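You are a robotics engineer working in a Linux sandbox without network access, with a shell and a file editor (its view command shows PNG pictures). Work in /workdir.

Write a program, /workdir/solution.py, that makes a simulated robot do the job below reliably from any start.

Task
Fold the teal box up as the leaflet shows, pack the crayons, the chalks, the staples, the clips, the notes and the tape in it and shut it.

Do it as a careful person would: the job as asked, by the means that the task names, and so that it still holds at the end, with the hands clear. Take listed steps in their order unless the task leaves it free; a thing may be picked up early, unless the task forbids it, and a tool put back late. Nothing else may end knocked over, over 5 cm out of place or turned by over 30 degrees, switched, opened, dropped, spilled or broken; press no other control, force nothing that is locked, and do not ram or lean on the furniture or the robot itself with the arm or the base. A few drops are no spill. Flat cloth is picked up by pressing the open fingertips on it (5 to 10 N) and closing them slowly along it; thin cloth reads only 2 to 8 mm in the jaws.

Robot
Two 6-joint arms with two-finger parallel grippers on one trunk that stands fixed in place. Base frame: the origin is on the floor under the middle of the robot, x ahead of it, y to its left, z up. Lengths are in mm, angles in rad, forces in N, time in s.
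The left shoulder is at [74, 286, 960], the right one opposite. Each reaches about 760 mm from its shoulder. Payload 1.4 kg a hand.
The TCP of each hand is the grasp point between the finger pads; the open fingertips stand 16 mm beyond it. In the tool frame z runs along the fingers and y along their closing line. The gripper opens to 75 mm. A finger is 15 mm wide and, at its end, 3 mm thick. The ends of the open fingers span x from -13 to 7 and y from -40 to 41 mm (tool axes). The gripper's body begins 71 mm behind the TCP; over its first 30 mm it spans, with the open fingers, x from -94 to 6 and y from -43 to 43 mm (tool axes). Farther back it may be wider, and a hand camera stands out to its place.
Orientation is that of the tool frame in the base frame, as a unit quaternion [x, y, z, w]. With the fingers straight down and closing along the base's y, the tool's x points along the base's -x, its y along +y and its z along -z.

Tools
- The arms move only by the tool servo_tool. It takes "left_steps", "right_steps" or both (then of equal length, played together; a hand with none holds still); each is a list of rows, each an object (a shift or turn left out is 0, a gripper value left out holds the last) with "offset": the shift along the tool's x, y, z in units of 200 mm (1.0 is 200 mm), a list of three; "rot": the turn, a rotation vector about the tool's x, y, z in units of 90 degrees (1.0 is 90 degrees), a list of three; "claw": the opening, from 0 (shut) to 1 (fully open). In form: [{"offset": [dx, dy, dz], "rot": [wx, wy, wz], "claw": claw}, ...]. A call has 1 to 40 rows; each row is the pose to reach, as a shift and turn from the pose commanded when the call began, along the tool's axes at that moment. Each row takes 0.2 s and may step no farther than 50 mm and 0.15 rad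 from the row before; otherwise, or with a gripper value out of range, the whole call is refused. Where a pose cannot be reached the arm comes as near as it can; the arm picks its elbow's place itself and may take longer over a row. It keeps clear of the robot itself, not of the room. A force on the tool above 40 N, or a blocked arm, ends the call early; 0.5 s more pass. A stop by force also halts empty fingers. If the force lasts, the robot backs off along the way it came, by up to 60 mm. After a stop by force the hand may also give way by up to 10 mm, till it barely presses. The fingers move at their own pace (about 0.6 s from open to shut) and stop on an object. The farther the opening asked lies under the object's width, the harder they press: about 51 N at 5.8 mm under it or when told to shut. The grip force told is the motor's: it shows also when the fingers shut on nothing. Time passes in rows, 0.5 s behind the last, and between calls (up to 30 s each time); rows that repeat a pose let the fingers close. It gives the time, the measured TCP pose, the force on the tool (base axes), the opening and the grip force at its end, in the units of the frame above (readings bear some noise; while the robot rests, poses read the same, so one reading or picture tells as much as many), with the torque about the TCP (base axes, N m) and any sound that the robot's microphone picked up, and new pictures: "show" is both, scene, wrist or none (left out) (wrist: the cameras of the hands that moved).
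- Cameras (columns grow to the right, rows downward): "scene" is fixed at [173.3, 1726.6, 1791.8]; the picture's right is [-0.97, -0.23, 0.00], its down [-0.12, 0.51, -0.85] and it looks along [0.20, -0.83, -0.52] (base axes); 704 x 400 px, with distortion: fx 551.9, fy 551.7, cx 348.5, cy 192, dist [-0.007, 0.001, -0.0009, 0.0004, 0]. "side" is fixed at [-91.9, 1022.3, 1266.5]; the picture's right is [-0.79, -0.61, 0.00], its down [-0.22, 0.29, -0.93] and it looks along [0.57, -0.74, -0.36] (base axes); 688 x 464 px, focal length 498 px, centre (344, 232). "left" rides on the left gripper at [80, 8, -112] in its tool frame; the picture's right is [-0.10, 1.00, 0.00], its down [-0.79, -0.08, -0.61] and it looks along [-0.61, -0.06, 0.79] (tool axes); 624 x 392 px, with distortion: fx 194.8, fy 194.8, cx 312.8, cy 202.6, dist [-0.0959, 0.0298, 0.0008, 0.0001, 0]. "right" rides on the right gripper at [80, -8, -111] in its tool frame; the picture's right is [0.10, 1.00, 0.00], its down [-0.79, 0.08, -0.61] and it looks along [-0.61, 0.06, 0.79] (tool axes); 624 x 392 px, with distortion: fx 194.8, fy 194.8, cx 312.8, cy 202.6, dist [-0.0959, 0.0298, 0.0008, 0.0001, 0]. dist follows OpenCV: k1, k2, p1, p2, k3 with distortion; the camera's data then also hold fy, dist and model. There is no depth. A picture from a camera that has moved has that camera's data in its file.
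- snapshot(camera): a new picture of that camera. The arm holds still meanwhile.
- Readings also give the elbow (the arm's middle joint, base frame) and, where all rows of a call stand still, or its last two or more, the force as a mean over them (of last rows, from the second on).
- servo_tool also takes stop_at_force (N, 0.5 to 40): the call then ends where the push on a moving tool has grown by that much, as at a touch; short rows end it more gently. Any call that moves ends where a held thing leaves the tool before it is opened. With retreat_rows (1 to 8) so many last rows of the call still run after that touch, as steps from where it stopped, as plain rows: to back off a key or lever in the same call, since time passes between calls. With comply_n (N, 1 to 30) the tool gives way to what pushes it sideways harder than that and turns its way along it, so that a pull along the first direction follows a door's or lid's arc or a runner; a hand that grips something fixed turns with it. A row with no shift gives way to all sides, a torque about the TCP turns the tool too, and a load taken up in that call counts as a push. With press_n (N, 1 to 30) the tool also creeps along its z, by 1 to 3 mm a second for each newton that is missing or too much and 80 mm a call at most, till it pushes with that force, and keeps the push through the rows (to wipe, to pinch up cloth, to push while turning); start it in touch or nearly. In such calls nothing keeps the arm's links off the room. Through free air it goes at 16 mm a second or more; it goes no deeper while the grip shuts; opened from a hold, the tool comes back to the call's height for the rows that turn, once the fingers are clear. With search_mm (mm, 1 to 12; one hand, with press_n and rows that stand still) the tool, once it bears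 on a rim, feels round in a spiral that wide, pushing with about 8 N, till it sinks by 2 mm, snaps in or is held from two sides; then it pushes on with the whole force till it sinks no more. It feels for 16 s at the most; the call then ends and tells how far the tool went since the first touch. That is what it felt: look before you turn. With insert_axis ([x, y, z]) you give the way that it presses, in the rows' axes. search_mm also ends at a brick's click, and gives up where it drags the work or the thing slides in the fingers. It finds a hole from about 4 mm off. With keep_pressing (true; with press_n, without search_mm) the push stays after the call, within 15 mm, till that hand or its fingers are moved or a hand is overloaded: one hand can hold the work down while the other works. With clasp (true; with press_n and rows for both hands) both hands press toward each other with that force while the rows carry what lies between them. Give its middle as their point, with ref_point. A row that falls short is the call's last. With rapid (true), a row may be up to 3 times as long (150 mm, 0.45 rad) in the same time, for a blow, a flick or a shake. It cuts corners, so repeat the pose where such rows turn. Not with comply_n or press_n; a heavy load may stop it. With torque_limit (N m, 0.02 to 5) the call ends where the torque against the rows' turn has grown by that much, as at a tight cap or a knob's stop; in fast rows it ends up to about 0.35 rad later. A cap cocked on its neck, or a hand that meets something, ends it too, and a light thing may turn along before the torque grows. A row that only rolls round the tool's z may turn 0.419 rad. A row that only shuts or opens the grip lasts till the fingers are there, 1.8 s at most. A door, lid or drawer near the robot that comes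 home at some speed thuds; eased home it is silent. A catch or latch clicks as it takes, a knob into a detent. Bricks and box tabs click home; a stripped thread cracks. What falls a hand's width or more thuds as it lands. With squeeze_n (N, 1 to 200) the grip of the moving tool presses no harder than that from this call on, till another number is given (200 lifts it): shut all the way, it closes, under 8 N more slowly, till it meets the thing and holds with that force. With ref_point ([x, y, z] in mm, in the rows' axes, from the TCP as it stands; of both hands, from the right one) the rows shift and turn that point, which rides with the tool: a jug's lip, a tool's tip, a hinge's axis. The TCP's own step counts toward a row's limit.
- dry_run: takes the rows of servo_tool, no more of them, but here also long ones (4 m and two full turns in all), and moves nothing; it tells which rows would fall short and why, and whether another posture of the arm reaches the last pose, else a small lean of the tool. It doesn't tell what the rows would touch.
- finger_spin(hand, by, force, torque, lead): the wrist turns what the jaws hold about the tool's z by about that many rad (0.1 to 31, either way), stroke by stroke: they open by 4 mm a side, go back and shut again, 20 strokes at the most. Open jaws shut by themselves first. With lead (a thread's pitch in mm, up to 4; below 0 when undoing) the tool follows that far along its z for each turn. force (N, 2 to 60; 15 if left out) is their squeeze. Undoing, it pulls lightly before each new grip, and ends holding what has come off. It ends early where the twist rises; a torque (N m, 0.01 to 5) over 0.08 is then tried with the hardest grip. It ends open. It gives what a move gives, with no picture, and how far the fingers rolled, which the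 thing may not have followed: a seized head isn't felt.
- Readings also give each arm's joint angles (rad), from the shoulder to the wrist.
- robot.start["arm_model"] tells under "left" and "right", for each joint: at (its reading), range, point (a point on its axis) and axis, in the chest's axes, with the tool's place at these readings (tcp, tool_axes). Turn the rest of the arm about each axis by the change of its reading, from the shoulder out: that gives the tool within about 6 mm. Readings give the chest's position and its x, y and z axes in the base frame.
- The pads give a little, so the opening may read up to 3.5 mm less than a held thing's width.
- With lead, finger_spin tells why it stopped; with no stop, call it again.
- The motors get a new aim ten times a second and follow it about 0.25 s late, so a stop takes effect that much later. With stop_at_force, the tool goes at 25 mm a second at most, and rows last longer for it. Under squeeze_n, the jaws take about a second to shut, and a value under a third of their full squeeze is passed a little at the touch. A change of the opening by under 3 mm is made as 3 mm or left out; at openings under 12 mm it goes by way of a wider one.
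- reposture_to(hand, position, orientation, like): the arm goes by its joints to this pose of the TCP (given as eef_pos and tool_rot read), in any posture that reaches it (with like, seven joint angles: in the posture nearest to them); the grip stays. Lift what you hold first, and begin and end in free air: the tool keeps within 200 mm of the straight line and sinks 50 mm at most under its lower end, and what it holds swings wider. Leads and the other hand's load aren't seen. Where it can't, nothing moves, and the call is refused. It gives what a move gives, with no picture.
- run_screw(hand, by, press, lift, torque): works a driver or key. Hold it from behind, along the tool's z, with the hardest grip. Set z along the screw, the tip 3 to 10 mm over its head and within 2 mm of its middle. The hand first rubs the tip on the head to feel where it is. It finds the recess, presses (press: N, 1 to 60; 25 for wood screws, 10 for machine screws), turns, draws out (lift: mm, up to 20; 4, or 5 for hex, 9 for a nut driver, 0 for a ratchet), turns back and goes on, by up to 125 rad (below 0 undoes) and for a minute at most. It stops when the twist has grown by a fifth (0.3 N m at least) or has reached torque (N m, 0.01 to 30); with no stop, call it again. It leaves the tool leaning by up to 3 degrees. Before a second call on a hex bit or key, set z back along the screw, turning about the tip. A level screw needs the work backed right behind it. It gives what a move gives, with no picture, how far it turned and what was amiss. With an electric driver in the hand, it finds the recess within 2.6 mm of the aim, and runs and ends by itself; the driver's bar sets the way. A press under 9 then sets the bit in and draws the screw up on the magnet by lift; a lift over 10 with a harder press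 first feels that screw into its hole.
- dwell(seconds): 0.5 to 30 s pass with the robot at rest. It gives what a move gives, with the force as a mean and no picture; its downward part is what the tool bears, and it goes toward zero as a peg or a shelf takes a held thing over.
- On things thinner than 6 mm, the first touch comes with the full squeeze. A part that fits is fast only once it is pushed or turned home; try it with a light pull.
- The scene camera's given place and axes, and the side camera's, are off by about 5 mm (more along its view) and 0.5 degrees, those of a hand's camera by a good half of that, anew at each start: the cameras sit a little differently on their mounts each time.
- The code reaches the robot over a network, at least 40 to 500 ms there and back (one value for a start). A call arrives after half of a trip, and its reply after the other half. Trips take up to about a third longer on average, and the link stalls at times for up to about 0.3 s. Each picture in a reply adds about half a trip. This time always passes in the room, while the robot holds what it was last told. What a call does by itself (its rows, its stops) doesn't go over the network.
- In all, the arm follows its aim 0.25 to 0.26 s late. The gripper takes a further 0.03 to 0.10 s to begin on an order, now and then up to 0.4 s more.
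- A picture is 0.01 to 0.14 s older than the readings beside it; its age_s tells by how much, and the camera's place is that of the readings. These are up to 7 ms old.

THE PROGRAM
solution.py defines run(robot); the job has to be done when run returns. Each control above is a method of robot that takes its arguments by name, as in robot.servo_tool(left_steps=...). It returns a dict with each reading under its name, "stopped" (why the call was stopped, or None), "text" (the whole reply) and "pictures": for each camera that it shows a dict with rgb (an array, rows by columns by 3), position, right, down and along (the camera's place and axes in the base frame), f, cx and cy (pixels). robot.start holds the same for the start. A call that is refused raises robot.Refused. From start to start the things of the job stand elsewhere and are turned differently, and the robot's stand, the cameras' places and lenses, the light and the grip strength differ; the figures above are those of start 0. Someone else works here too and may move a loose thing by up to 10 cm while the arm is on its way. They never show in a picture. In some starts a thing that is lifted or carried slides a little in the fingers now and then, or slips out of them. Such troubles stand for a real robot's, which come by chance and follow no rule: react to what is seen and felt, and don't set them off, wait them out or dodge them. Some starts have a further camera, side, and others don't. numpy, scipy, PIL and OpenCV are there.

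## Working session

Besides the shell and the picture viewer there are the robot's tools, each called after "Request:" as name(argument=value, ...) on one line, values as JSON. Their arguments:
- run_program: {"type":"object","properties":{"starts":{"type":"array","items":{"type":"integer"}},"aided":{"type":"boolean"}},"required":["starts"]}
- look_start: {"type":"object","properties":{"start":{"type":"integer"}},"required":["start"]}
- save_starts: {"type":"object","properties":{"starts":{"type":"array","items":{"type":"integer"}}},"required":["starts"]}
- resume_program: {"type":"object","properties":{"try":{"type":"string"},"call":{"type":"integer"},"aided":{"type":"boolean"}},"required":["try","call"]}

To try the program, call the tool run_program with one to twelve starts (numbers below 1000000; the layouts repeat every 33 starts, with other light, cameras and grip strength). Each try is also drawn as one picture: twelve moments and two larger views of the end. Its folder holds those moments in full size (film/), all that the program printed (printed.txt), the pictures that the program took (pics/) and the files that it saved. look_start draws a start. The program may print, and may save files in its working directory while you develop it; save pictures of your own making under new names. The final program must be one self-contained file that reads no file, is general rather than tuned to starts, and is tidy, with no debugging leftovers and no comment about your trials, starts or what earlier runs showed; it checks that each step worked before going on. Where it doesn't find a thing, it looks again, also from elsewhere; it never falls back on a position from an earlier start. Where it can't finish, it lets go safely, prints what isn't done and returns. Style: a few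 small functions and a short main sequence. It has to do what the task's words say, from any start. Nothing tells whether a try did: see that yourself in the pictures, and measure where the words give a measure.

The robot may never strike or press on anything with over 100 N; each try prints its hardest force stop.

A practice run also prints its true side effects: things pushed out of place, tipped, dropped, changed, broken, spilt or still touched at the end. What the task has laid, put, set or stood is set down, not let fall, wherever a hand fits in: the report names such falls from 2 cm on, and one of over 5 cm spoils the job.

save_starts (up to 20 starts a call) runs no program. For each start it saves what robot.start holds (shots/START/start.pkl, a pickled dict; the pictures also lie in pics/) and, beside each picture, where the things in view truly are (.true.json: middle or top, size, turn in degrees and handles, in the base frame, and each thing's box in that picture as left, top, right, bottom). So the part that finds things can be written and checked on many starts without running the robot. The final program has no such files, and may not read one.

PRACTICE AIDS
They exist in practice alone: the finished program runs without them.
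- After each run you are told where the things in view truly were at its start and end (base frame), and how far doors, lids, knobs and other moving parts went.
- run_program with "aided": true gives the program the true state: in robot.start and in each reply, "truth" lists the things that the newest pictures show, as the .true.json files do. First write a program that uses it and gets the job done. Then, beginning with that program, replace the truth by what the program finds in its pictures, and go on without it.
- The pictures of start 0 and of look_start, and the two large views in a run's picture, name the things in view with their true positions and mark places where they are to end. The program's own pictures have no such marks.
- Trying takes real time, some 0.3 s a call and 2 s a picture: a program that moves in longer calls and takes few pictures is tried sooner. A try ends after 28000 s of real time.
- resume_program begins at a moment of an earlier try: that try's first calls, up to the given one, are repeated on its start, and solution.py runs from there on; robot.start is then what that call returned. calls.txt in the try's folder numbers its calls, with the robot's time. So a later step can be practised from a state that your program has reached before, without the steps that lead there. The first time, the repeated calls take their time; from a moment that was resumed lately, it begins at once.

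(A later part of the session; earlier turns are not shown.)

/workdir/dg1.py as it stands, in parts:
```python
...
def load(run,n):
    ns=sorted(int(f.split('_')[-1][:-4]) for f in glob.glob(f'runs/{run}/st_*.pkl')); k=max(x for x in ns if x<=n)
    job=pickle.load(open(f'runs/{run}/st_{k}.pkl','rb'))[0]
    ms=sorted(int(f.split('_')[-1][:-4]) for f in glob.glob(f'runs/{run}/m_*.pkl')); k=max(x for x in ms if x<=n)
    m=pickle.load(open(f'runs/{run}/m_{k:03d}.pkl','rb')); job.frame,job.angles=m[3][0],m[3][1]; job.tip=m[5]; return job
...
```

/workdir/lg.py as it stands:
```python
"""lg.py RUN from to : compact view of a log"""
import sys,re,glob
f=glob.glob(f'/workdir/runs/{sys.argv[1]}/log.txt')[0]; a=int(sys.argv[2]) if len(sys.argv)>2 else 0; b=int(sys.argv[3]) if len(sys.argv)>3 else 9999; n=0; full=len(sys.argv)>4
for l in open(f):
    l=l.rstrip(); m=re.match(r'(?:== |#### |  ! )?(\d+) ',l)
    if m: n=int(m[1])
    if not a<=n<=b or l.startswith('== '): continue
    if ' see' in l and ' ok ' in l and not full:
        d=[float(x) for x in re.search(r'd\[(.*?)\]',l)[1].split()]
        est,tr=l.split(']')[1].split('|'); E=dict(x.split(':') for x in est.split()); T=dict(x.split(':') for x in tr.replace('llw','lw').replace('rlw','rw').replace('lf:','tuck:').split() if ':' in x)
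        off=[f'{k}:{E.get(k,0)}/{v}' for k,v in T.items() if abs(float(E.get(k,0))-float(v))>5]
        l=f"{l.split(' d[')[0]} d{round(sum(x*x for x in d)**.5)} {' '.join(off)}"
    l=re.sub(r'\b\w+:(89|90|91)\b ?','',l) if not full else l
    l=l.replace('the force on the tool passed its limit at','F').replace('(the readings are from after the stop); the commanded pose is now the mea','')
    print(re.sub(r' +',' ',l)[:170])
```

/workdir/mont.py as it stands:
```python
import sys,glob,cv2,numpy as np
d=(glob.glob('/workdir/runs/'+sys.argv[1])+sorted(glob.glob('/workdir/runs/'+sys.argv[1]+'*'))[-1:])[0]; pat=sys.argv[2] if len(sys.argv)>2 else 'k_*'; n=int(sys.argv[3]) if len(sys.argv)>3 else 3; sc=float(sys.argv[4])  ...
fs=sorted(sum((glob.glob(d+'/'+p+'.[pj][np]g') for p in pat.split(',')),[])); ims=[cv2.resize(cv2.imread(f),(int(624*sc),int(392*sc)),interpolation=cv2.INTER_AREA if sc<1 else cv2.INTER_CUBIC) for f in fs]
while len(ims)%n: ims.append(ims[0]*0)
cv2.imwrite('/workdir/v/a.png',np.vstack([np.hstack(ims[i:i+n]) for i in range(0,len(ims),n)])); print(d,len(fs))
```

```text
truly, at the start (base frame, mm): teal box middle [439.0, 63.0, 741.0], turned -103.0 degrees; crayons middle [378.0, -304.0, 761.0], turned 70.0 degrees; teal box inside top [441.0, 62.0, 743.0], turned -103.0 degrees; chalks middle [416.0, -201.0, 761.0], turned 70.0 degrees; staples middle [461.0, -334.0, 760.0], turned 70.0 degrees; clips middle [499.0, -231.0, 761.0], turned 70.0 degrees; notes middle [543.0, -365.0, 761.0], turned 70.0 degrees; tape middle [581.0, -262.0, 761.0], turned 70.0 degrees; teal box inner wall middle [295.0, 95.0, 741.0], turned to 0.0 degrees (shut 90.0, open 0.0); teal box wall top middle [320.0, 90.0, 741.0], turned to -0.0 degrees (shut 90.0, open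 0.0); teal box front wall middle [345.0, 84.0, 741.0], turned to -0.0 degrees (shut 90.0, open 0.0); teal box right front ear middle [314.0, -41.0, 741.0], turned to -0.0 degrees (shut 90.0, open 0.0); order board middle [480.0, -283.0, 746.0], turned 70.0 degrees; teal box right side middle [411.0, -63.0, 741.0], turned to 0.0 degrees (shut 90.0, open 0.0); teal box left front ear middle [371.0, 210.0, 741.0], turned to -0.0 degrees (shut 90.0, open 0.0); teal box left side middle [468.0, 189.0, 741.0], turned to 0.0 degrees (shut 90.0, open 0.0)
truly, at the end (base frame, mm): teal box middle [346.0, -16.0, 741.0], turned 5.0 degrees; crayons middle [287.0, -12.0, 752.0], turned 95.0 degrees; teal box inside top [345.0, -15.0, 743.0], turned 5.0 degrees; chalks middle [282.0, -11.0, 770.0], turned 95.0 degrees; staples middle [345.0, -3.0, 769.0], turned 95.0 degrees; clips middle [343.0, -8.0, 752.0], turned 96.0 degrees; notes middle [402.0, 2.0, 752.0], turned 95.0 degrees; tape middle [401.0, 2.0, 770.0], turned 160.0 degrees; order board middle [480.0, -283.0, 746.0], turned 70.0 degrees
truly, parts that move: teal box inner wall turns from 90 (shut) to 0 (open) degrees: 0 at the start, 0 to 109.4 on the way, 97.1 at the end; teal box wall top turns from 90 (shut) to 0 (open) degrees: -0 at the start, -0.1 to 98.6 on the way, 81.9 at the end; teal box front wall turns from 90 (shut) to 0 (open) degrees: -0 at the start, -0 to 91.2 on the way, 89.4 at the end; teal box right front ear turns from 90 (shut) to 0 (open) degrees: -0 at the start, -78.8 to 153.2 on the way, 89.6 at the end; teal box right side turns from 90 (shut) to 0 (open) degrees: 0 at the start, 0 to 162.6 on the way, 89.2 at the end; teal box left front ear turns from 90 (shut) to 0 (open) degrees: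 -0 at the start, -78.8 to 152.9 on the way, 89.6 at the end; teal box left side turns from 90 (shut) to 0 (open) degrees: 0 at the start, 0 to 162.8 on the way, 89.7 at the end; teal box back wall turns from 90 (shut) to 0 (open) degrees: -0 at the start, -2.2 to 90.6 on the way, 87.3 at the end
get_beari:46 fold_side:207 fold_fron:286 lock_wall:390 fold_back:779 pack_all:911 shut_lid:981 2231s stops 1 BAD 2
The box is folded, packed and shut.

start 26: the program ran to its end; ended at 1708 s after 768 calls; force stops 0; side effects: none; picture: runs/093_start26/film.png
truly, at the start (base frame, mm): teal box middle [360.0, 302.0, 741.0], turned -96.0 degrees; crayons middle [345.0, 12.0, 761.0], turned -7.0 degrees; teal box inside top [362.0, 302.0, 743.0], turned -96.0 degrees; chalks middle [454.0, -2.0, 761.0], turned -7.0 degrees; staples middle [334.0, -76.0, 760.0], turned -7.0 degrees; clips middle [443.0, -89.0, 761.0], turned -7.0 degrees; notes middle [323.0, -163.0, 761.0], turned -7.0 degrees; tape middle [432.0, -177.0, 761.0], turned -7.0 degrees; teal box right side middle [348.0, 173.0, 741.0], turned to 0.0 degrees (shut 90.0, open 0.0); teal box right front ear middle [249.0, 183.0, 741.0], turned to -0.0 degrees (shut 90.0, open 0.0); teal box front wall middle [264.0, 311.0, 741.0], turned to -0.0 degrees (shut 90.0, open 0.0); teal box right back ear middle [443.0, 164.0, 741.0], turned to 0.0 degrees (shut 90.0, open 0.0); teal box wall top middle [238.0, 314.0, 741.0], turned to -0.0 degrees (shut 90.0, open 0.0); teal box back wall middle [456.0, 293.0, 741.0], turned to -0.0 degrees (shut 90.0, open 0.0); teal box inner wall middle [213.0, 316.0, 741.0], turned to -0.0 degrees (shut 90.0, open 0.0); teal box left side middle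 [373.0, 430.0, 741.0], turned to 0.0 degrees (shut 90.0, open 0.0)
truly, at the end (base frame, mm): teal box middle [356.0, 239.0, 741.0], turned -2.0 degrees; crayons middle [294.0, 246.0, 752.0], turned 89.0 degrees; teal box inside top [356.0, 241.0, 743.0], turned -2.0 degrees; chalks middle [468.0, -5.0, 761.0], turned -5.0 degrees; staples middle [334.0, -76.0, 760.0], turned -7.0 degrees; clips middle [421.0, -49.0, 761.0], turned -9.0 degrees; notes middle [323.0, -163.0, 761.0], turned -7.0 degrees; tape middle [432.0, -177.0, 761.0], turned -7.0 degrees; teal box left lid wing middle [265.0, 417.0, 805.0], turned to 103.2 degrees (shut 90.0, open 0.0); teal box lid flap middle [366.0, 477.0, 835.0], turned to 72.8 degrees (shut 90.0, open 0.0); teal box lid middle [363.0, 417.0, 789.0], turned to -0.6 degrees (shut 90.0, open 0.0); teal box left back ear middle [277.0, 317.0, 764.0], turned to 81.2 degrees (shut 90.0, open 0.0); teal box back wall middle [360.0, 334.0, 751.0], turned to 24.9 degrees (shut 90.0, open 0.0); teal box right lid wing middle [461.0, 409.0, 805.0], turned to 102.4 degrees (shut 90.0, open 0.0); teal box left side middle [249.0, 243.0, 764.0], turned to 89.0 degrees (shut 90.0, open 0.0); yellow t-shirt middle [402.0, -696.0, 766.0], its own corners (two of the hem, then the upper outer ends) [[420.0, -704.0, 741.0], [386.0, -645.0, 741.0], [364.0, -609.0, 745.0], [468.0, -769.0, 741.0]], the middle of its top edge [402.0, -581.0, 741.0], 24% lying open
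truly, parts that move: teal box right side turns from 90 (shut) to 0 (open) degrees: 0 at the start, 0 to 163.2 on the way, 89.1 at the end; teal box right front ear turns from 90 (shut) to 0 (open) degrees: -0 at the start, -78.8 to 148.1 on the way, 89.6 at the end; teal box front wall turns from 90 (shut) to 0 (open) degrees: -0 at the start, -0 to 92.4 on the way, 89.4 at the end; teal box right back ear turns from 90 (shut) to 0 (open) degrees: 0 at the start, -78.8 to 155.2 on the way, 81.5 at the end; teal box wall top turns from 90 (shut) to 0 (open) degrees: -0 at the start, -0.1 to 98.8 on the way, 82.3 at the end; teal box back wall turns from 90 (shut) to 0 (open) degrees: -0 at the start, -1 to 73.1 on the way, 24.9 at the end; teal box inner wall turns from 90 (shut) to 0 (open) degrees: -0 at the start, -0 to 104.6 on the way, 96.7 at the end; teal box left side turns from 90 (shut) to 0 (open) degrees: 0 at the start, 0 to 159.2 on the way, 89 at the end
get_beari:46 fold_side:180 fold_fron:286 lock_wall:333 fold_back:658 1882s stops 0 BAD 0
#### 762 recover

start 31: the program ran to its end; ended at 1229 s after 566 calls; force stops 0; side effects: none; picture: runs/093_start31/film.png
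truly, at the start (base frame, mm): teal box middle [376.0, -5.0, 741.0], turned -69.0 degrees; crayons middle [582.0, -364.0, 761.0], turned -153.0 degrees; teal box inside top [378.0, -4.0, 743.0], turned -69.0 degrees; chalks middle [484.0, -414.0, 761.0], turned -153.0 degrees; staples middle [543.0, -286.0, 760.0], turned -153.0 degrees; clips middle [444.0, -335.0, 761.0], turned -153.0 degrees; notes middle [503.0, -207.0, 761.0], turned -153.0 degrees; tape middle [405.0, -256.0, 761.0], turned -153.0 degrees; teal box front wall middle [286.0, -39.0, 741.0], turned to -0.0 degrees (shut 90.0, open 0.0); teal box wall top middle [262.0, -48.0, 741.0], turned to -0.0 degrees (shut 90.0, open 0.0); teal box inner wall middle [238.0, -58.0, 741.0], turned to 0.0 degrees (shut 90.0, open 0.0); teal box left front ear middle [238.0, 80.0, 741.0], turned to -0.0 degrees (shut 90.0, open 0.0); teal box left side middle [330.0, 116.0, 741.0], turned to 0.0 degrees (shut 90.0, open 0.0); teal box right front ear middle [330.0, -161.0, 741.0], turned to -0.0 degrees (shut 90.0, open 0.0); teal box back wall middle [467.0, 30.0, 741.0], turned to -0.0 degrees (shut 90.0, open 0.0); teal box right side middle [423.0, -125.0, 741.0], turned to 0.0 degrees (shut 90.0, open 0.0)
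truly, at the end (base frame, mm): teal box middle [386.0, 126.0, 741.0], turned 142.0 degrees; crayons middle [582.0, -364.0, 761.0], turned -153.0 degrees; teal box inside top [385.0, 125.0, 743.0], turned 142.0 degrees; chalks middle [484.0, -414.0, 761.0], turned -153.0 degrees; staples middle [543.0, -286.0, 760.0], turned -153.0 degrees; clips middle [444.0, -335.0, 761.0], turned -153.0 degrees; notes middle [503.0, -207.0, 761.0], turned -153.0 degrees; tape middle [405.0, -256.0, 761.0], turned -153.0 degrees; teal box right front ear middle [370.0, 234.0, 764.0], turned to 81.2 degrees (shut 90.0, open 0.0); teal box right side middle [302.0, 192.0, 764.0], turned to 89.8 degrees (shut 90.0, open 0.0); teal box inner wall middle [475.0, 241.0, 761.0], turned to 0.7 degrees (shut 90.0, open 0.0); order board middle [494.0, -310.0, 746.0], turned -153.0 degrees; teal box right back ear middle [233.0, 133.0, 764.0], turned to -44.1 degrees (shut 90.0, open 0.0); leaflet middle [621.0, 469.0, 873.0], turned -91.0 degrees; teal box wall top middle [460.0, 222.0, 754.0], turned to 0.6 degrees (shut 90.0, open 0.0); teal box front wall middle [445.0, 202.0, 747.0], turned to 14.7 degrees (shut 90.0, open 0.0)
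truly, parts that move: teal box front wall turns from 90 (shut) to 0 (open) degrees: -0 at the start, -0 to 52.6 on the way, 14.7 at the end; teal box wall top turns from 90 (shut) to 0 (open) degrees: -0 at the start, -0 to 1.5 on the way, 0.6 at the end; teal box inner wall turns from 90 (shut) to 0 (open) degrees: 0 at the start, 0 to 1.4 on the way, 0.7 at the end; teal box left front ear turns from 90 (shut) to 0 (open) degrees: -0 at the start, -78.8 to 151.6 on the way, 78 at the end; teal box left side turns from 90 (shut) to 0 (open) degrees: 0 at the start, 0 to 162.8 on the way, 85.3 at the end; teal box right front ear turns from 90 (shut) to 0 (open) degrees: -0 at the start, -78.8 to 157 on the way, 81.2 at the end; teal box back wall turns from 90 (shut) to 0 (open) degrees: -0 at the start, -17.3 to 37.3 on the way, 5 at the end; teal box right side turns from 90 (shut) to 0 (open) degrees: 0 at the start, 0 to 162.8 on the way, 89.8 at the end
get_beari:46 fold_side:208 fold_fron:304 1538s stops 1 BAD 0
#### 561 recover
```

```bash
cd /workdir; for s in 33 34 47 50 63 12 26 31; do echo "== $s: $(grep -h 'Given up' runs/093_start$s/log.txt | cut -c1-110)"; done; python3 lg.py 093_start33 1168 1240 | cut -c1-175; echo; python3 lg.py 093_start37 869 920 | cut -c1-175
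```

```text
== 33: Given up, as the box was lost from sight. Not done: shutting the lid.
== 34: Given up, as the box was lost from sight. Not done: shutting the lid.
== 47: Given up, as the box was lost from sight. Not done: shutting the lid.
== 50: Given up, as the chalks could not be packed. Not done: packing; shutting the lid.
== 63: Given up, as the back wall would not rise. Not done: folding the back and the flaps of the lid; packing; shutt
== 12: Given up, as the front wall would not lock. Not done: locking the front wall; folding the back and the flaps o
== 26: Given up, as the clips could not be packed. Not done: packing; shutting the lid.
== 31: Given up, as the front wall would not lock. Not done: locking the front wall; folding the back and the flaps o
#### 1168 shut_lid
 left choose hold [ 0. -75. 42.] cost 16 16
#### 1168 lower_lid
1171 seer ok 0.91/0.03 d5 /82 /97
1178 seel ok 0.74/0.05 d7 /82 /97
1180 hook [20. 52.] l [-1.9 82.6 77.7] F [0.2 3.5 2.9] o 61.8 wt:82 iw:97 lid:21 box 326,65,741 1 t0
1181 hook [20. 52.] l [-1.9 82.6 77.7] F [0.2 3.5 2.9] o 61.8 wt:82 iw:97 lid:21 box 326,65,741 1 t0
1182 hook [20. 52.] l [-1.9 82.6 77.7] F [0.2 3.5 2.9] o 61.8 wt:82 iw:97 lid:21 box 326,65,741 1 t0
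1184 hook [66. 52.] [ 0.3 -2.5 -3.9] l [ 0.3 53.1 51.8] F [-0.4 1.2 3.4] o 61.8 wt:82 iw:97 lid:63 lf:69 box 326,65,741 1 t0
1189 edge 67 0.74 [ 7. -4.1 -1.9] r [ -0.8 -114.5 72.3] F [ 1.5 1.1 -1.1] o 44.4 lid:64 lf:69 wt:82 iw:97 box 326,65,741 1 t0
1191 tuck [-0.6 2. -0.8] [66. 52.] r [ 11.2 -83.1 60.4] F [-0.9 0. 1. ] o 44.4 wt:82 lf:69 lid:64 iw:97 box 326,65,741 1 t0
1193 tuck [1. 3. 0.7] [69. 57.] r [ 11.7 -67. 51.4] F [-1. -8.8 1.3] o 44.7 wt:82 lf:107 iw:97 lid:66 box 325,60,741 1 t0
1195 tuck [ -0.3 3.9 -10.4] [77. 58.] r [ 10.6 -66.4 27.2] F [ 0.5 -6.5 -0.4] o 44.4 wt:82 iw:97 lf:116 lid:74 box 325,60,741 1 t0
1197 tuck [ 0.8 3.5 -9.4] [82. 58.] r [ 11.8 -68.7 24.2] F [-0.3 -3.3 -0.4] o 44.1 wt:82 iw:97 lf:120 lid:78 box 325,60,741 1 t0
1199 tuck [-1.2 -0.7 -1.6] [91. 55.] r [ 11.5 -94.9 38.3] F [ 0.8 1.4 -1.5] o 44.4 bw:87 wt:82 iw:97 lf:88 lid:92 box 325,60,741 1 t0
1203 home l [ 1.1 43.4 35.8] F [-1.6 4.7 19.2] o 57.6 lid:92 wt:82 llw:103 rlw:102 box 326,58,741 1 t0
1209 seer BAD 0.95/0.02 d[0. 0. 0.] lid:92 rbe:82 rw:104 lbe:84 lw:105 | llw:103 lid:94 wt:82 bw:87 iw:97 box 326,58,741 1 t0
1212 seer BAD 0.00/0.51 d[0. 0. 0.] bw:30 lid:54 tuck:63 rbe:83 rw:104 lbe:84 lw:105 | llw:103 lid:94 bw:87 wt:82 box 326,58,741 1 t0
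1215 seer BAD 0.93/0.03 d[0. 0. 0.] bw:88 lid:92 rbe:83 rw:104 lbe:84 lw:105 | llw:103 lid:94 wt:82 bw:87 iw:97 box 326,58,741 1 t0
1218 seer BAD 0.00/0.34 d[0. 0. 0.] bw:30 lid:54 tuck:24 rbe:83 rw:104 lbe:84 lw:105 | llw:103 lid:94 bw:87 wt:82 box 326,58,741 1 t0
1221 seer BAD 0.15/0.58 d[0. 0. 0.] bw:30 lid:54 tuck:68 rbe:84 rw:104 lbe:84 lw:105 | lid:94 wt:82 bw:87 iw:97 lf:85 llw:103 box 326,58,741 1 t0
1224 seer BAD 0.00/0.25 d[0. 0. 0.] bw:30 lid:54 tuck:20 rbe:83 rw:104 lbe:84 lw:105 | llw:103 lid:94 bw:87 wt:82 box 326,58,741 1 t0
1227 seer BAD 0.41/0.37 d[0. 0. 0.] bw:30 lid:54 tuck:68 rbe:82 rw:104 lbe:84 lw:105 | llw:103 lid:94 wt:82 bw:87 iw:97 box 326,58,741 1 t0
1230 seer BAD 0.16/0.57 d[0. 0. 0.] bw:30 lid:54 tuck:68 rbe:84 rw:104 lbe:84 lw:105 | lid:94 wt:82 bw:87 iw:97 lf:85 llw:103 box 326,58,741 1 t0
1233 seer BAD 0.15/0.57 d[0. 0. 0.] bw:30 lid:54 tuck:68 rbe:84 rw:104 lbe:84 lw:105 | lid:94 wt:82 bw:87 iw:97 lf:85 llw:103 box 326,58,741 1 t0
Given up, as the box was lost from sight. Not done: shutting the lid.
#### 1233 recover

#### 869 shut_lid
 left choose hold [ -0. -75. 42.] cost 15 15
#### 870 lower_lid
873 seer ok 0.94/0.02 d8 
880 seel ok 0.94/0.02 d11 
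882 hook [19. 50.] l [-1.2 84.7 77.1] F [-0.2 4.4 1.4] o 61.6 wt:87 iw:92 lid:25 box 365,82,741 12 t0
883 hook [19. 50.] l [-1.2 84.7 77.1] F [-0.2 4.4 1.4] o 61.6 wt:87 iw:92 lid:25 box 365,82,741 12 t0
884 hook [19. 50.] l [-1.2 84.7 77.1] F [-0.2 4.4 1.4] o 61.6 wt:87 iw:92 lid:25 box 365,82,741 12 t0
886 hook [65. 47.] [-0.2 2. -4.7] l [-0.2 58.2 50.7] F [-0.2 2.5 3.1] o 61.6 wt:87 lf:66 iw:92 lid:71 box 365,82,741 12 t0
891 edge 73 0.81 [ 1.1 -2.5 -0.2] r [ -0.8 -114.2 70.9] F [-0.2 0.1 -0.8] o 44.8 lid:71 lf:65 wt:87 iw:92 box 365,81,741 12 t0
896 edge 67 0.78 [-0.1 -2.7 0. ] r [ -1.5 -114.2 70.8] F [ 0.8 1.1 -1.1] o 44.8 lid:65 lf:65 wt:87 iw:92 box 365,81,741 12 t0
898 tuck [-2.8 3.6 -1.6] [59. 48.] r [ -0.3 -81.1 62.4] F [ 2.5 -0.8 0.2] o 44.8 wt:87 lf:65 lid:65 iw:92 box 365,81,741 12 t0
900 tuck [-4.5 6.4 0.4] [62. 59.] r [ -2.6 -62.6 52.9] F [ 0.3 -7.3 1.9] o 44.8 wt:87 lf:104 iw:92 lid:64 box 366,77,741 12 t0
902 tuck [ -7. 6.9 -10.7] [67. 56.] r [ -5.3 -62.2 28.8] F [-3.8 -5.7 1.7] o 44.8 wt:87 iw:92 lf:112 lid:70 box 366,77,741 12 t0
904 tuck [-5. 6.9 -6.7] [74. 53.] r [ -3.2 -64.2 28.8] F [-3.3 -3.4 1.4] o 44.4 wt:87 iw:92 lf:117 lid:77 box 366,77,741 12 t0
906 tuck [-1.4 0.3 -1.5] [86. 49.] r [ 1.3 -92.6 40.1] F [-1.4 1.1 -1. ] o 44.8 bw:88 wt:87 iw:92 lf:87 lid:93 box 366,77,741 12 t0
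910 home l [ 0.9 49.3 41.5] F [-0.4 6.8 22.6] o 56.0 lid:92 wt:87 llw:103 rlw:103 box 366,75,741 12 t0
916 seer ok 0.97/0.03 d5 lid:86/94
 evidence 86 by 46
919 seer ok 0.93/0.03 d3 
 evidence 86 by 105
The box is folded, packed and shut.
```

```bash
cd /workdir && export OMP_NUM_THREADS=1 OPENBLAS_NUM_THREADS=1; python3 lg.py 093_start34 1000 1040 | cut -c1-150 | grep -v hook; python3 lg.py 093_start42 996 1130 | cut -c1-150| grep -v "hook \[" ; python3 - <<'E'
import pickle,numpy as np
np.set_printoptions(precision=1,suppress=True,linewidth=200)
for r,ns in (('093_start33',(1209,1212,1215)),('093_start37',(916,919))):
    for n in ns: print(r,n,pickle.load(open(f'runs/{r}/m_{n}.pkl','rb'))[3][2])
E
python3 mont.py 093_start33 'k_1209*,k_1212*,k_1215*,k_1218*' 2 0.9
```

```text
1001 home l [ 0.7 46.7 33.3] F [-1.7 2.5 15.2] o 59.4 lid:92 wt:85 llw:103 rlw:103 lf:88 box 307,160,741 -2 t0
1007 seer BAD 0.47/0.37 d[-0. 0. -0.] bw:88 lid:92 rbe:82 rw:104 lbe:83 lw:104 | llw:103 lid:93 wt:85 lf:86 bw:87 box 307,160,741 -2 t0
1010 seer BAD 0.48/0.37 d[-0. 0. -0.] bw:88 lid:92 rbe:82 rw:104 lbe:83 lw:104 | llw:103 lid:93 wt:85 lf:86 bw:87 box 307,160,741 -2 t0
1013 seer BAD 0.48/0.36 d[-0. 0. -0.] bw:88 lid:92 rbe:82 rw:104 lbe:83 lw:104 | llw:103 lid:93 wt:85 lf:86 bw:87 box 307,160,741 -2 t0
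1016 seer BAD 0.63/0.13 d[-0. 0. -0.] bw:42 lid:88 tuck:62 rbe:82 rw:104 lbe:82 lw:104 | llw:103 lid:93 wt:85 lf:86 iw:94 box 307,160,741 -2 t0
1019 seer BAD 0.63/0.13 d[-0. 0. -0.] bw:42 lid:88 tuck:62 rbe:82 rw:104 lbe:82 lw:104 | llw:103 lid:93 wt:85 lf:86 iw:94 box 307,160,741 -2 t0
1022 seer BAD 0.62/0.13 d[-0. 0. -0.] bw:42 lid:88 tuck:62 rbe:82 rw:104 lbe:82 lw:104 | llw:103 lid:93 wt:85 lf:86 iw:94 box 307,160,741 -2 t0
1025 seer BAD 0.63/0.13 d[-0. 0. -0.] bw:42 lid:88 tuck:62 rbe:82 rw:104 lbe:82 lw:104 | llw:103 lid:93 wt:85 lf:86 iw:94 box 307,160,741 -2 t0
1028 seer BAD 0.61/0.13 d[-0. 0. -0.] bw:42 lid:88 tuck:62 rbe:82 rw:104 lbe:82 lw:104 | llw:103 lid:93 wt:85 lf:86 iw:94 box 307,160,741 -2 t0
1031 seer BAD 0.62/0.13 d[-0. 0. -0.] bw:42 lid:88 tuck:62 rbe:82 rw:104 lbe:82 lw:104 | llw:103 lid:93 wt:85 lf:86 iw:94 box 307,160,741 -2 t0
Given up, as the box was lost from sight. Not done: shutting the lid.
#### 1031 recover
#### 996 shut_lid
 left arrange 2632 -> [422. 232. 14.] [16.] hops [(np.int32(0), 6)]
1000 seel ok 0.89/0.01 d2 
1007 seel ok 0.89/0.02 d4 
 left choose hold [ 0. -75. 42.] cost 16 16
#### 1008 lower_lid
1011 seer ok 0.86/0.03 d4 
1018 seel ok 0.84/0.05 d9 
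1029 edge 67 0.73 [ 5.3 -3.5 0.8] r [ 0.5 -113.3 72.4] F [ 3.8 1.4 -0.9] o 44.7 lid:64 lf:73 wt:87 iw:92 box 428,222,741 11 t0
1031 tuck [-1.9 6.5 2.1] [67. 53.] r [ 8.3 -76.7 64.3] F [-7. -2.1 1.1] o 44.7 lf:73 wt:87 lid:65 iw:92 box 428,222,741 11 t0
1033 tuck [-3.8 11.9 15.8] [72. 57.] r [ 5.2 -57.8 69. ] F [ 1.6 -6.3 1.7] o 44.7 lf:73 wt:87 lid:66 iw:92 box 427,212,741 11 t0
1035 tuck [-22.8 38.2 21. ] [77. 67.] r [-15.5 -32.9 61.1] F [-0.9 -2.7 5. ] o 44.2 lf:73 wt:87 lid:69 iw:92 box 428,207,741 11 t0
1037 tuck [-4. 8.6 19.6] [73. 53.] r [ 6.7 -85.1 62. ] F [3.4 2.9 1.4] o 44.5 lf:73 wt:87 iw:92 lid:68 box 442,174,741 13 t0
1042 edge 52 0.51 [ 0. -0. 0.] r [ -1. -112.9 73.6] F [ 4.2 0.1 -1.3] o 44.7 lf:73 wt:87 iw:92 lid:64 box 445,150,741 9 t0
1047 edge 52 0.51 [ 0. -0. 0.] r [ -0.6 -112.8 74.2] F [ 3.6 0.8 -0.8] o 44.7 lf:73 wt:87 iw:92 lid:64 box 445,150,741 9 t0
1052 edge 52 0.71 [ 0. -0. 0.] r [ -1.1 -112.9 73.7] F [ 3.1 1.8 -1.4] o 44.7 lf:73 wt:87 iw:92 lid:64 box 445,150,741 9 t0
1057 edge 51 0.72 [ 0. -0. 0.] r [ -1.1 -112.9 74.4] F [ 2.5 1.2 -1.5] o 44.7 lf:73 wt:87 iw:92 lid:64 box 445,150,741 9 t0
1062 edge 51 0.71 [ 0. -0. 0.] r [ -0.4 -113.8 74.4] F [ 2.1 -0.1 -1.3] o 44.7 lf:73 wt:87 iw:92 lid:64 box 445,150,741 9 t0
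1070 seer BAD 0.45/0.80 d[-0. -0. 0.] bw:76 lid:62 tuck:64 rbe:85 rw:104 lw:105 | lf:73 llw:103 lid:38 lbe:88 rlw:103 bw:50 box 446,149,741 9 t0
1073 seer ok 0.91/0.02 d79 
 evidence 48 by 5
1076 seer ok 0.88/0.03 d2 lid:44/38
 evidence 48 by 7
1079 seer ok 0.87/0.03 d4 
 evidence 36 by 42
 left choose hold [ -0. -75. 42.] cost 16 16
#### 1079 lower_lid
1082 seer ok 0.86/0.00 d3 
1089 seel ok 0.96/0.01 d8 
1100 edge 68 0.62 [-1. 1.5 1.8] r [ -1.2 -113.9 71.6] F [ 2. 0.7 -1. ] o 44.7 lid:68 lf:73 wt:87 iw:92 box 445,149,741 9 t0
1102 tuck [-1.3 5.2 1.4] [63. 60.] r [ -1.2 -74.1 62.4] F [-1.4 -1.4 0.7] o 44.7 wt:87 lf:73 lid:68 iw:92 box 445,149,741 9 t0
1104 tuck [-3.4 6.8 4.6] [65. 62.] r [ -3.5 -57.9 58.8] F [-4.4 -9.7 3.2] o 44.7 wt:87 lf:106 iw:92 lid:67 box 445,150,741 9 t0
1106 tuck [ -7. 7.4 -11.5] [71. 62.] r [ -7.2 -57.5 29.7] F [ -4.4 -10. 4.1] o 44.5 wt:87 iw:92 lf:113 lid:73 box 445,150,741 9 t0
1108 tuck [-4.5 7.8 -6.8] [78. 59.] r [ -4.6 -59. 30.4] F [-1.6 -5. -1.3] o 44.4 wt:87 iw:92 lf:120 lid:79 box 445,150,741 9 t0
1110 tuck [-4.1 -1.5 -5.5] [89. 57.] r [ -3.9 -90.3 37.8] F [ 2.2 1.3 -2.8] o 44.7 wt:87 iw:92 lid:92 lf:88 box 445,150,741 9 t0
1114 home l [-3.6 46.4 37.4] F [-0.7 6.4 21.6] o 63.3 lid:92 wt:87 llw:103 rlw:103 lf:88 box 446,147,741 9 t0
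1120 seer ok 0.96/0.01 d6 
 evidence 86 by 55
1123 seer ok 0.94/0.02 d5 
 evidence 86 by 113
The box is folded, packed and shut.
093_start33 1209 [0.7 0.8 0.5 4.9 3.8 3.2 2.  4.  4.  2.  2.  2.  2. ]
093_start33 1212 [ 1.  1. 10. 30. 30.  5.  4.  4.  4.  2.  2.  2.  2.]
093_start33 1215 [0.7 0.7 0.4 4.3 3.6 3.1 2.  2.1 4.  2.  2.  2.  2. ]
093_start37 916 [0.7 0.7 0.3 2.8 3.1 2.4 1.8 4.  4.  2.  2.  2.  2. ]
093_start37 919 [0.6 0.3 0.2 1.1 2.5 1.5 1.2 2.9 4.  2.  2.  2.  2. ]
/workdir/runs/093_start33 4
```

View /workdir/v/a.png

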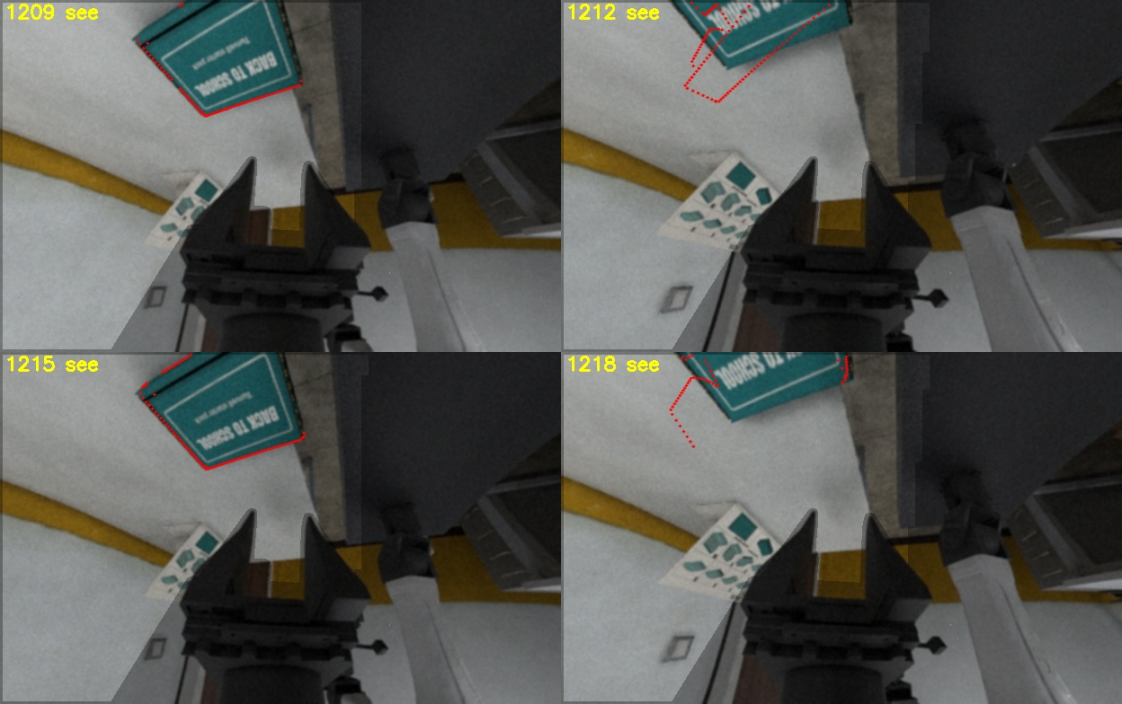

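```bash
cd /workdir && python3 mont.py 093_start34 'k_1007*,k_1016*' 2 0.9; cp v/a.png v/b.png; python3 lg.py 093_start47 996 1210 | cut -c1-140 | grep -v "hook \[" | head -70; python3 mont.py 093_start42 'k_1029*,k_1031*,k_1033*,k_1035*' 2 0.9
```

```text
/workdir/runs/093_start34 2
#### 996 shut_lid
 left choose hold [ 0. -75. 42.] cost 15 15
#### 997 lower_lid
1000 seer ok 0.82/0.02 d14 /84
1003 seer ok 0.83/0.03 d2 /84
1010 seel ok 0.91/0.02 d10 lid:0/6
1021 edge 54 0.66 [ 2.4 -0.8 -1.4] r [ 0. -113.7 74.5] F [ 0.7 0.1 -0.2] o 44.7 lf:63 lid:74 wt:85 iw:94 box 321,32,741 2 t0
1026 edge 55 0.49 [ 2.3 -5.2 -0.4] r [ 0.3 -113.9 74.5] F [ 0.8 -0.1 -0.9] o 44.7 lid:81 lf:60 wt:85 iw:94 box 321,29,741 2 t0
1031 edge 55 0.59 [ 3.9 -16.2 2.6] r [ -0.5 -114. 74.3] F [ 1.1 0.3 -1.9] o 44.7 lf:51 lid:83 wt:85 iw:94 box 321,22,741 1 t0
1036 edge 54 0.47 [ 5.3 -9.9 0.2] r [ -0.2 -114. 74.3] F [ 1. -1.2 -0.4] o 44.7 lf:40 lid:85 wt:85 iw:94 box 322,20,741 1 t0
1041 edge 55 0.59 [ 5.5 20.2 -0.7] r [ 0.1 -114. 74.9] F [ 1.1 0.1 -0.4] o 44.7 lf:33 lid:86 wt:85 iw:94 box 322,19,741 1 t0
1046 edge 54 0.69 [ 5.2 24.8 -1.9] r [ 0.1 -114. 74.9] F [ 0.3 0.2 -0.5] o 44.7 lf:26 lid:86 wt:85 iw:94 box 322,19,741 1 t0
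1054 seer BAD 0.72/0.05 d[0. 0. 0.] bw:53 lid:52 tuck:40 rbe:83 rw:106 lbe:81 lw:104 | lf:40 llw:103 lid:53 lbe:86 wt:84 rlw:102 box 321,20,
1057 seer ok 0.70/0.02 d20 tuck:58/40 rw:108/102 lid:46/53 /84
 evidence 42 by 28
1060 seer BAD 0.58/0.03 d[0. 0. 0.] bw:63 lid:44 tuck:58 rbe:84 rw:111 lbe:82 lw:103 | lf:40 llw:103 lid:53 wt:84 iw:94 box 321,20,741 1 t0
1063 seer BAD 0.64/0.03 d[ 0. -0. 0.] bw:57 lid:47 tuck:57 rbe:86 rw:110 lbe:83 lw:104 | lf:40 lid:53 llw:103 rlw:102 bw:52 wt:84 lbe:86 rbe
1066 seer BAD 0.64/0.03 d[ 0. -0. 0.] bw:62 lid:42 tuck:57 rbe:86 rw:111 lbe:82 lw:104 | lf:40 lid:53 llw:103 rlw:102 bw:52 wt:84 lbe:86 rbe
1069 seer BAD 0.67/0.03 d[ 0. -0. 0.] bw:61 lid:42 tuck:57 rbe:86 rw:111 lbe:83 lw:104 | lf:40 lid:53 llw:103 rlw:102 bw:52 wt:84 lbe:86 rbe
 left choose hold [ 0. -75. 42.] cost 15 15
#### 1069 lower_lid
1072 seer ok 0.76/0.01 d10 /84 tuck:53/40
1079 seel ok 0.95/0.01 d9 /84 lid:42/53 tuck:53/40
1092 edge 65 0.60 [ 0.1 -17.2 2.5] r [ -0.3 -114.8 74.1] F [ 0.9 -0.6 -1.3] o 44.7 bw:84 lid:70 lf:41 wt:84 iw:94 box 321,21,741 1 t0
1094 tuck [-0.1 1.8 2. ] [64. 60.] r [ 0.7 -98.7 77.5] F [ 1.7 -0.3 0.6] o 44.7 bw:84 lid:70 lf:41 wt:84 iw:94 box 321,21,741 1 t0
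1096 tuck [-6.5 12.1 8.2] [70. 69.] r [ -5.8 -71.5 62.9] F [ 0.3 -3.1 2.8] o 44.7 lf:52 wt:84 bw:85 lid:74 iw:94 box 322,14,741 1 t0
1098 tuck [-6.6 14. 19.5] [77. 70.] r [ -5.9 -69.6 61.2] F [-3.4 -5.7 6.8] o 44.4 lf:51 wt:84 lid:75 iw:94 box 322,14,741 1 t0
1100 tuck [-0.1 0.9 2.8] [70. 60.] r [ 0.5 -106.8 46.5] F [ 0.4 1.1 -2. ] o 44.7 bw:85 wt:85 lid:74 lf:51 iw:94 box 322,14,741 1 t0
1105 edge 67 0.60 [ -0.3 -22.6 1.8] r [ -2.5 -114.1 75.3] F [ 1.7 1.2 -0.6] o 44.7 bw:84 lid:70 lf:51 wt:85 iw:94 box 322,14,741 1 t0
1107 tuck [-2.8 1.3 -1.1] [65. 58.] r [ -3. -106. 68.6] F [ 0.3 -0.7 0.6] o 44.7 bw:84 lf:51 lid:70 wt:85 iw:94 box 322,14,741 1 t0
1109 tuck [-5.9 11.7 6.8] [70. 69.] r [ -6. -77.1 60.9] F [ 0.2 -0.4 0.9] o 44.7 lf:54 wt:85 bw:85 lid:74 iw:94 box 322,14,741 1 t0
1111 tuck [-5.9 11.5 1.9] [78. 69.] r [ -6.2 -77.4 43.1] F [-2.1 -1.5 2.2] o 44.7 lf:56 wt:85 iw:94 bw:86 lid:82 box 322,13,741 1 t0
1113 tuck [-1.5 11.1 4.8] [84. 71.] r [ -1.8 -79.8 41.9] F [-1.9 -0.9 0.5] o 45.0 lf:53 wt:85 iw:94 lid:83 box 322,13,741 1 t0
1115 tuck [0.6 0.6 1. ] [86. 70.] r [ 0.1 -112.4 44.1] F [-0.8 0.6 -1.2] o 44.7 lf:41 lid:85 wt:85 iw:94 box 322,13,741 1 t0
1119 home l [ 2.7 34.3 40.7] F [-0.3 5.4 22.5] o 64.5 lid:88 lf:7 wt:85 rlw:102 llw:103 box 322,11,741 0 t0
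1125 seer BAD 0.00/0.48 d[0. 0. 0.] bw:88 lid:92 rbe:83 rw:106 lbe:82 lw:103 | lf:28 lid:53 llw:103 rlw:102 wt:85 iw:94 bw:52 box 322,11,741
1128 seer ok 0.77/0.03 d10 tuck:49/28 lid:30/53
 evidence 30 by 9
1131 seer BAD 0.67/0.06 d[0. 0. 0.] bw:55 lid:48 tuck:49 rbe:84 rw:108 lbe:82 lw:102 | lf:28 llw:103 lid:53 wt:85 lbe:86 iw:94 box 322,11,74
1134 seer BAD 0.64/0.06 d[0. 0. 0.] bw:59 lid:44 tuck:50 rbe:84 rw:108 lbe:82 lw:102 | lf:28 llw:103 lid:53 wt:85 lbe:86 iw:94 box 322,11,74
1137 seer BAD 0.64/0.06 d[0. 0. 0.] bw:57 lid:47 tuck:49 rbe:84 rw:108 lbe:82 lw:102 | lf:28 llw:103 lid:53 wt:85 lbe:86 iw:94 box 322,11,74
1140 seer BAD 0.65/0.07 d[0. 0. 0.] bw:59 lid:45 tuck:49 rbe:84 rw:108 lbe:82 lw:102 | lf:28 llw:103 lid:53 wt:85 lbe:86 iw:94 box 322,11,74
 left choose hold [ 0. -75. 42.] cost 16 16
#### 1140 lower_lid
1143 seer ok 0.76/0.01 d6 tuck:49/28
1150 seel ok 0.83/0.01 d10 lid:30/53 tuck:48/28 bw:69/52
1161 edge 66 0.67 [-0. -0. 0.] r [ 3. -113.6 73. ] F [-1. 0.8 1.4] o 44.7 lid:74 bw:85 lf:28 wt:85 iw:94 box 322,12,741 0 t0
1163 tuck [-2.4 2.3 -0. ] [63. 61.] r [ -2.4 -82.7 72.2] F [ 1. -0.2 1.8] o 44.7 lf:28 lid:74 bw:85 wt:85 iw:94 box 322,12,741 0 t0
1165 tuck [-1.8 2.7 4.5] [68. 64.] r [ -1.8 -63.7 56.6] F [ -0. -10. 1.6] o 45.0 lf:32 wt:85 iw:94 lid:75 box 324,12,741 0 t0
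1167 tuck [-1. 5.3 -3.2] [78. 61.] r [ -1. -61.1 36. ] F [-2.4 -4.9 2.3] o 45.0 lf:32 wt:85 iw:94 lid:84 box 324,14,741 0 t0
1169 tuck [ 0.7 6.9 -0.3] [82. 59.] r [ 0.7 -61.5 34.9] F [-1.1 -3.7 1.1] o 45.0 lf:24 wt:85 iw:94 lid:87 box 324,14,741 0 t0
1171 tuck [ 1.3 -0.2 -0.4] [83. 59.] r [ 1.3 -90.6 40.7] F [-0.1 2.2 -1.7] o 44.7 lf:23 wt:85 lid:87 iw:94 box 324,13,741 0 t0
1175 home l [ 5.6 40.3 45.6] F [-1.5 7.8 24. ] o 63.0 lid:88 lf:7 wt:85 rlw:102 llw:103 box 325,6,741 0 t0
1181 seer BAD 0.54/0.19 d[ 0. -0. 0.] bw:50 lid:32 tuck:48 rbe:83 rw:106 lbe:82 lw:103 | lf:27 lid:53 llw:103 rlw:102 bw:52 lbe:86 rbe:86 wt
1184 seer BAD 0.67/0.06 d[ 0. -0. 0.] bw:58 lid:45 tuck:44 rbe:85 rw:106 lbe:83 lw:101 | lf:27 llw:103 lid:53 wt:85 lbe:86 rlw:102 box 325,6
1187 seer BAD 0.00/0.54 d[ 0. -0. 0.] bw:88 lid:92 rbe:83 rw:106 lbe:82 lw:103 | lf:27 rlw:102 lid:53 wt:85 llw:103 rbe:86 box 325,6,741 0 t
1190 seer BAD 0.56/1.08 d[0. 0. 0.] bw:88 lid:105 rbe:83 rw:106 lbe:82 lw:103 | lf:27 llw:103 wt:85 lid:53 iw:94 box 325,6,741 0 t0
1193 seer BAD 0.61/0.07 d[ 0. -0. 0.] bw:88 lid:8 rbe:83 rw:106 lbe:82 lw:102 | lf:27 llw:103 lid:53 lbe:86 wt:85 rlw:102 box 325,6,741 0 t0
1196 seer BAD 0.29/1.23 d[0. 0. 0.] lid:108 rbe:83 rw:106 lbe:82 lw:103 | lf:27 llw:103 wt:85 lid:53 iw:94 box 325,6,741 0 t0
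1199 seer BAD 0.00/0.53 d[ 0. -0. 0.] bw:88 lid:96 rbe:83 rw:106 lbe:82 lw:103 | lf:27 rlw:102 lid:53 wt:85 rbe:86 llw:103 box 325,6,741 0 t
1202 seer BAD 0.61/0.19 d[0. 0. 0.] lid:20 rbe:83 rw:106 lbe:82 lw:104 | lf:27 llw:103 wt:85 lid:53 iw:94 box 325,6,741 0 t0
1205 seer BAD 0.56/0.10 d[0. 0. 0.] bw:88 lid:13 rbe:83 rw:106 lbe:82 lw:103 | lf:27 wt:85 lid:53 llw:103 iw:94 rlw:102 box 325,6,741 0 t0
Given up, as the box was lost from sight. Not done: shutting the lid.
#### 1205 recover
/workdir/runs/093_start42 4
```

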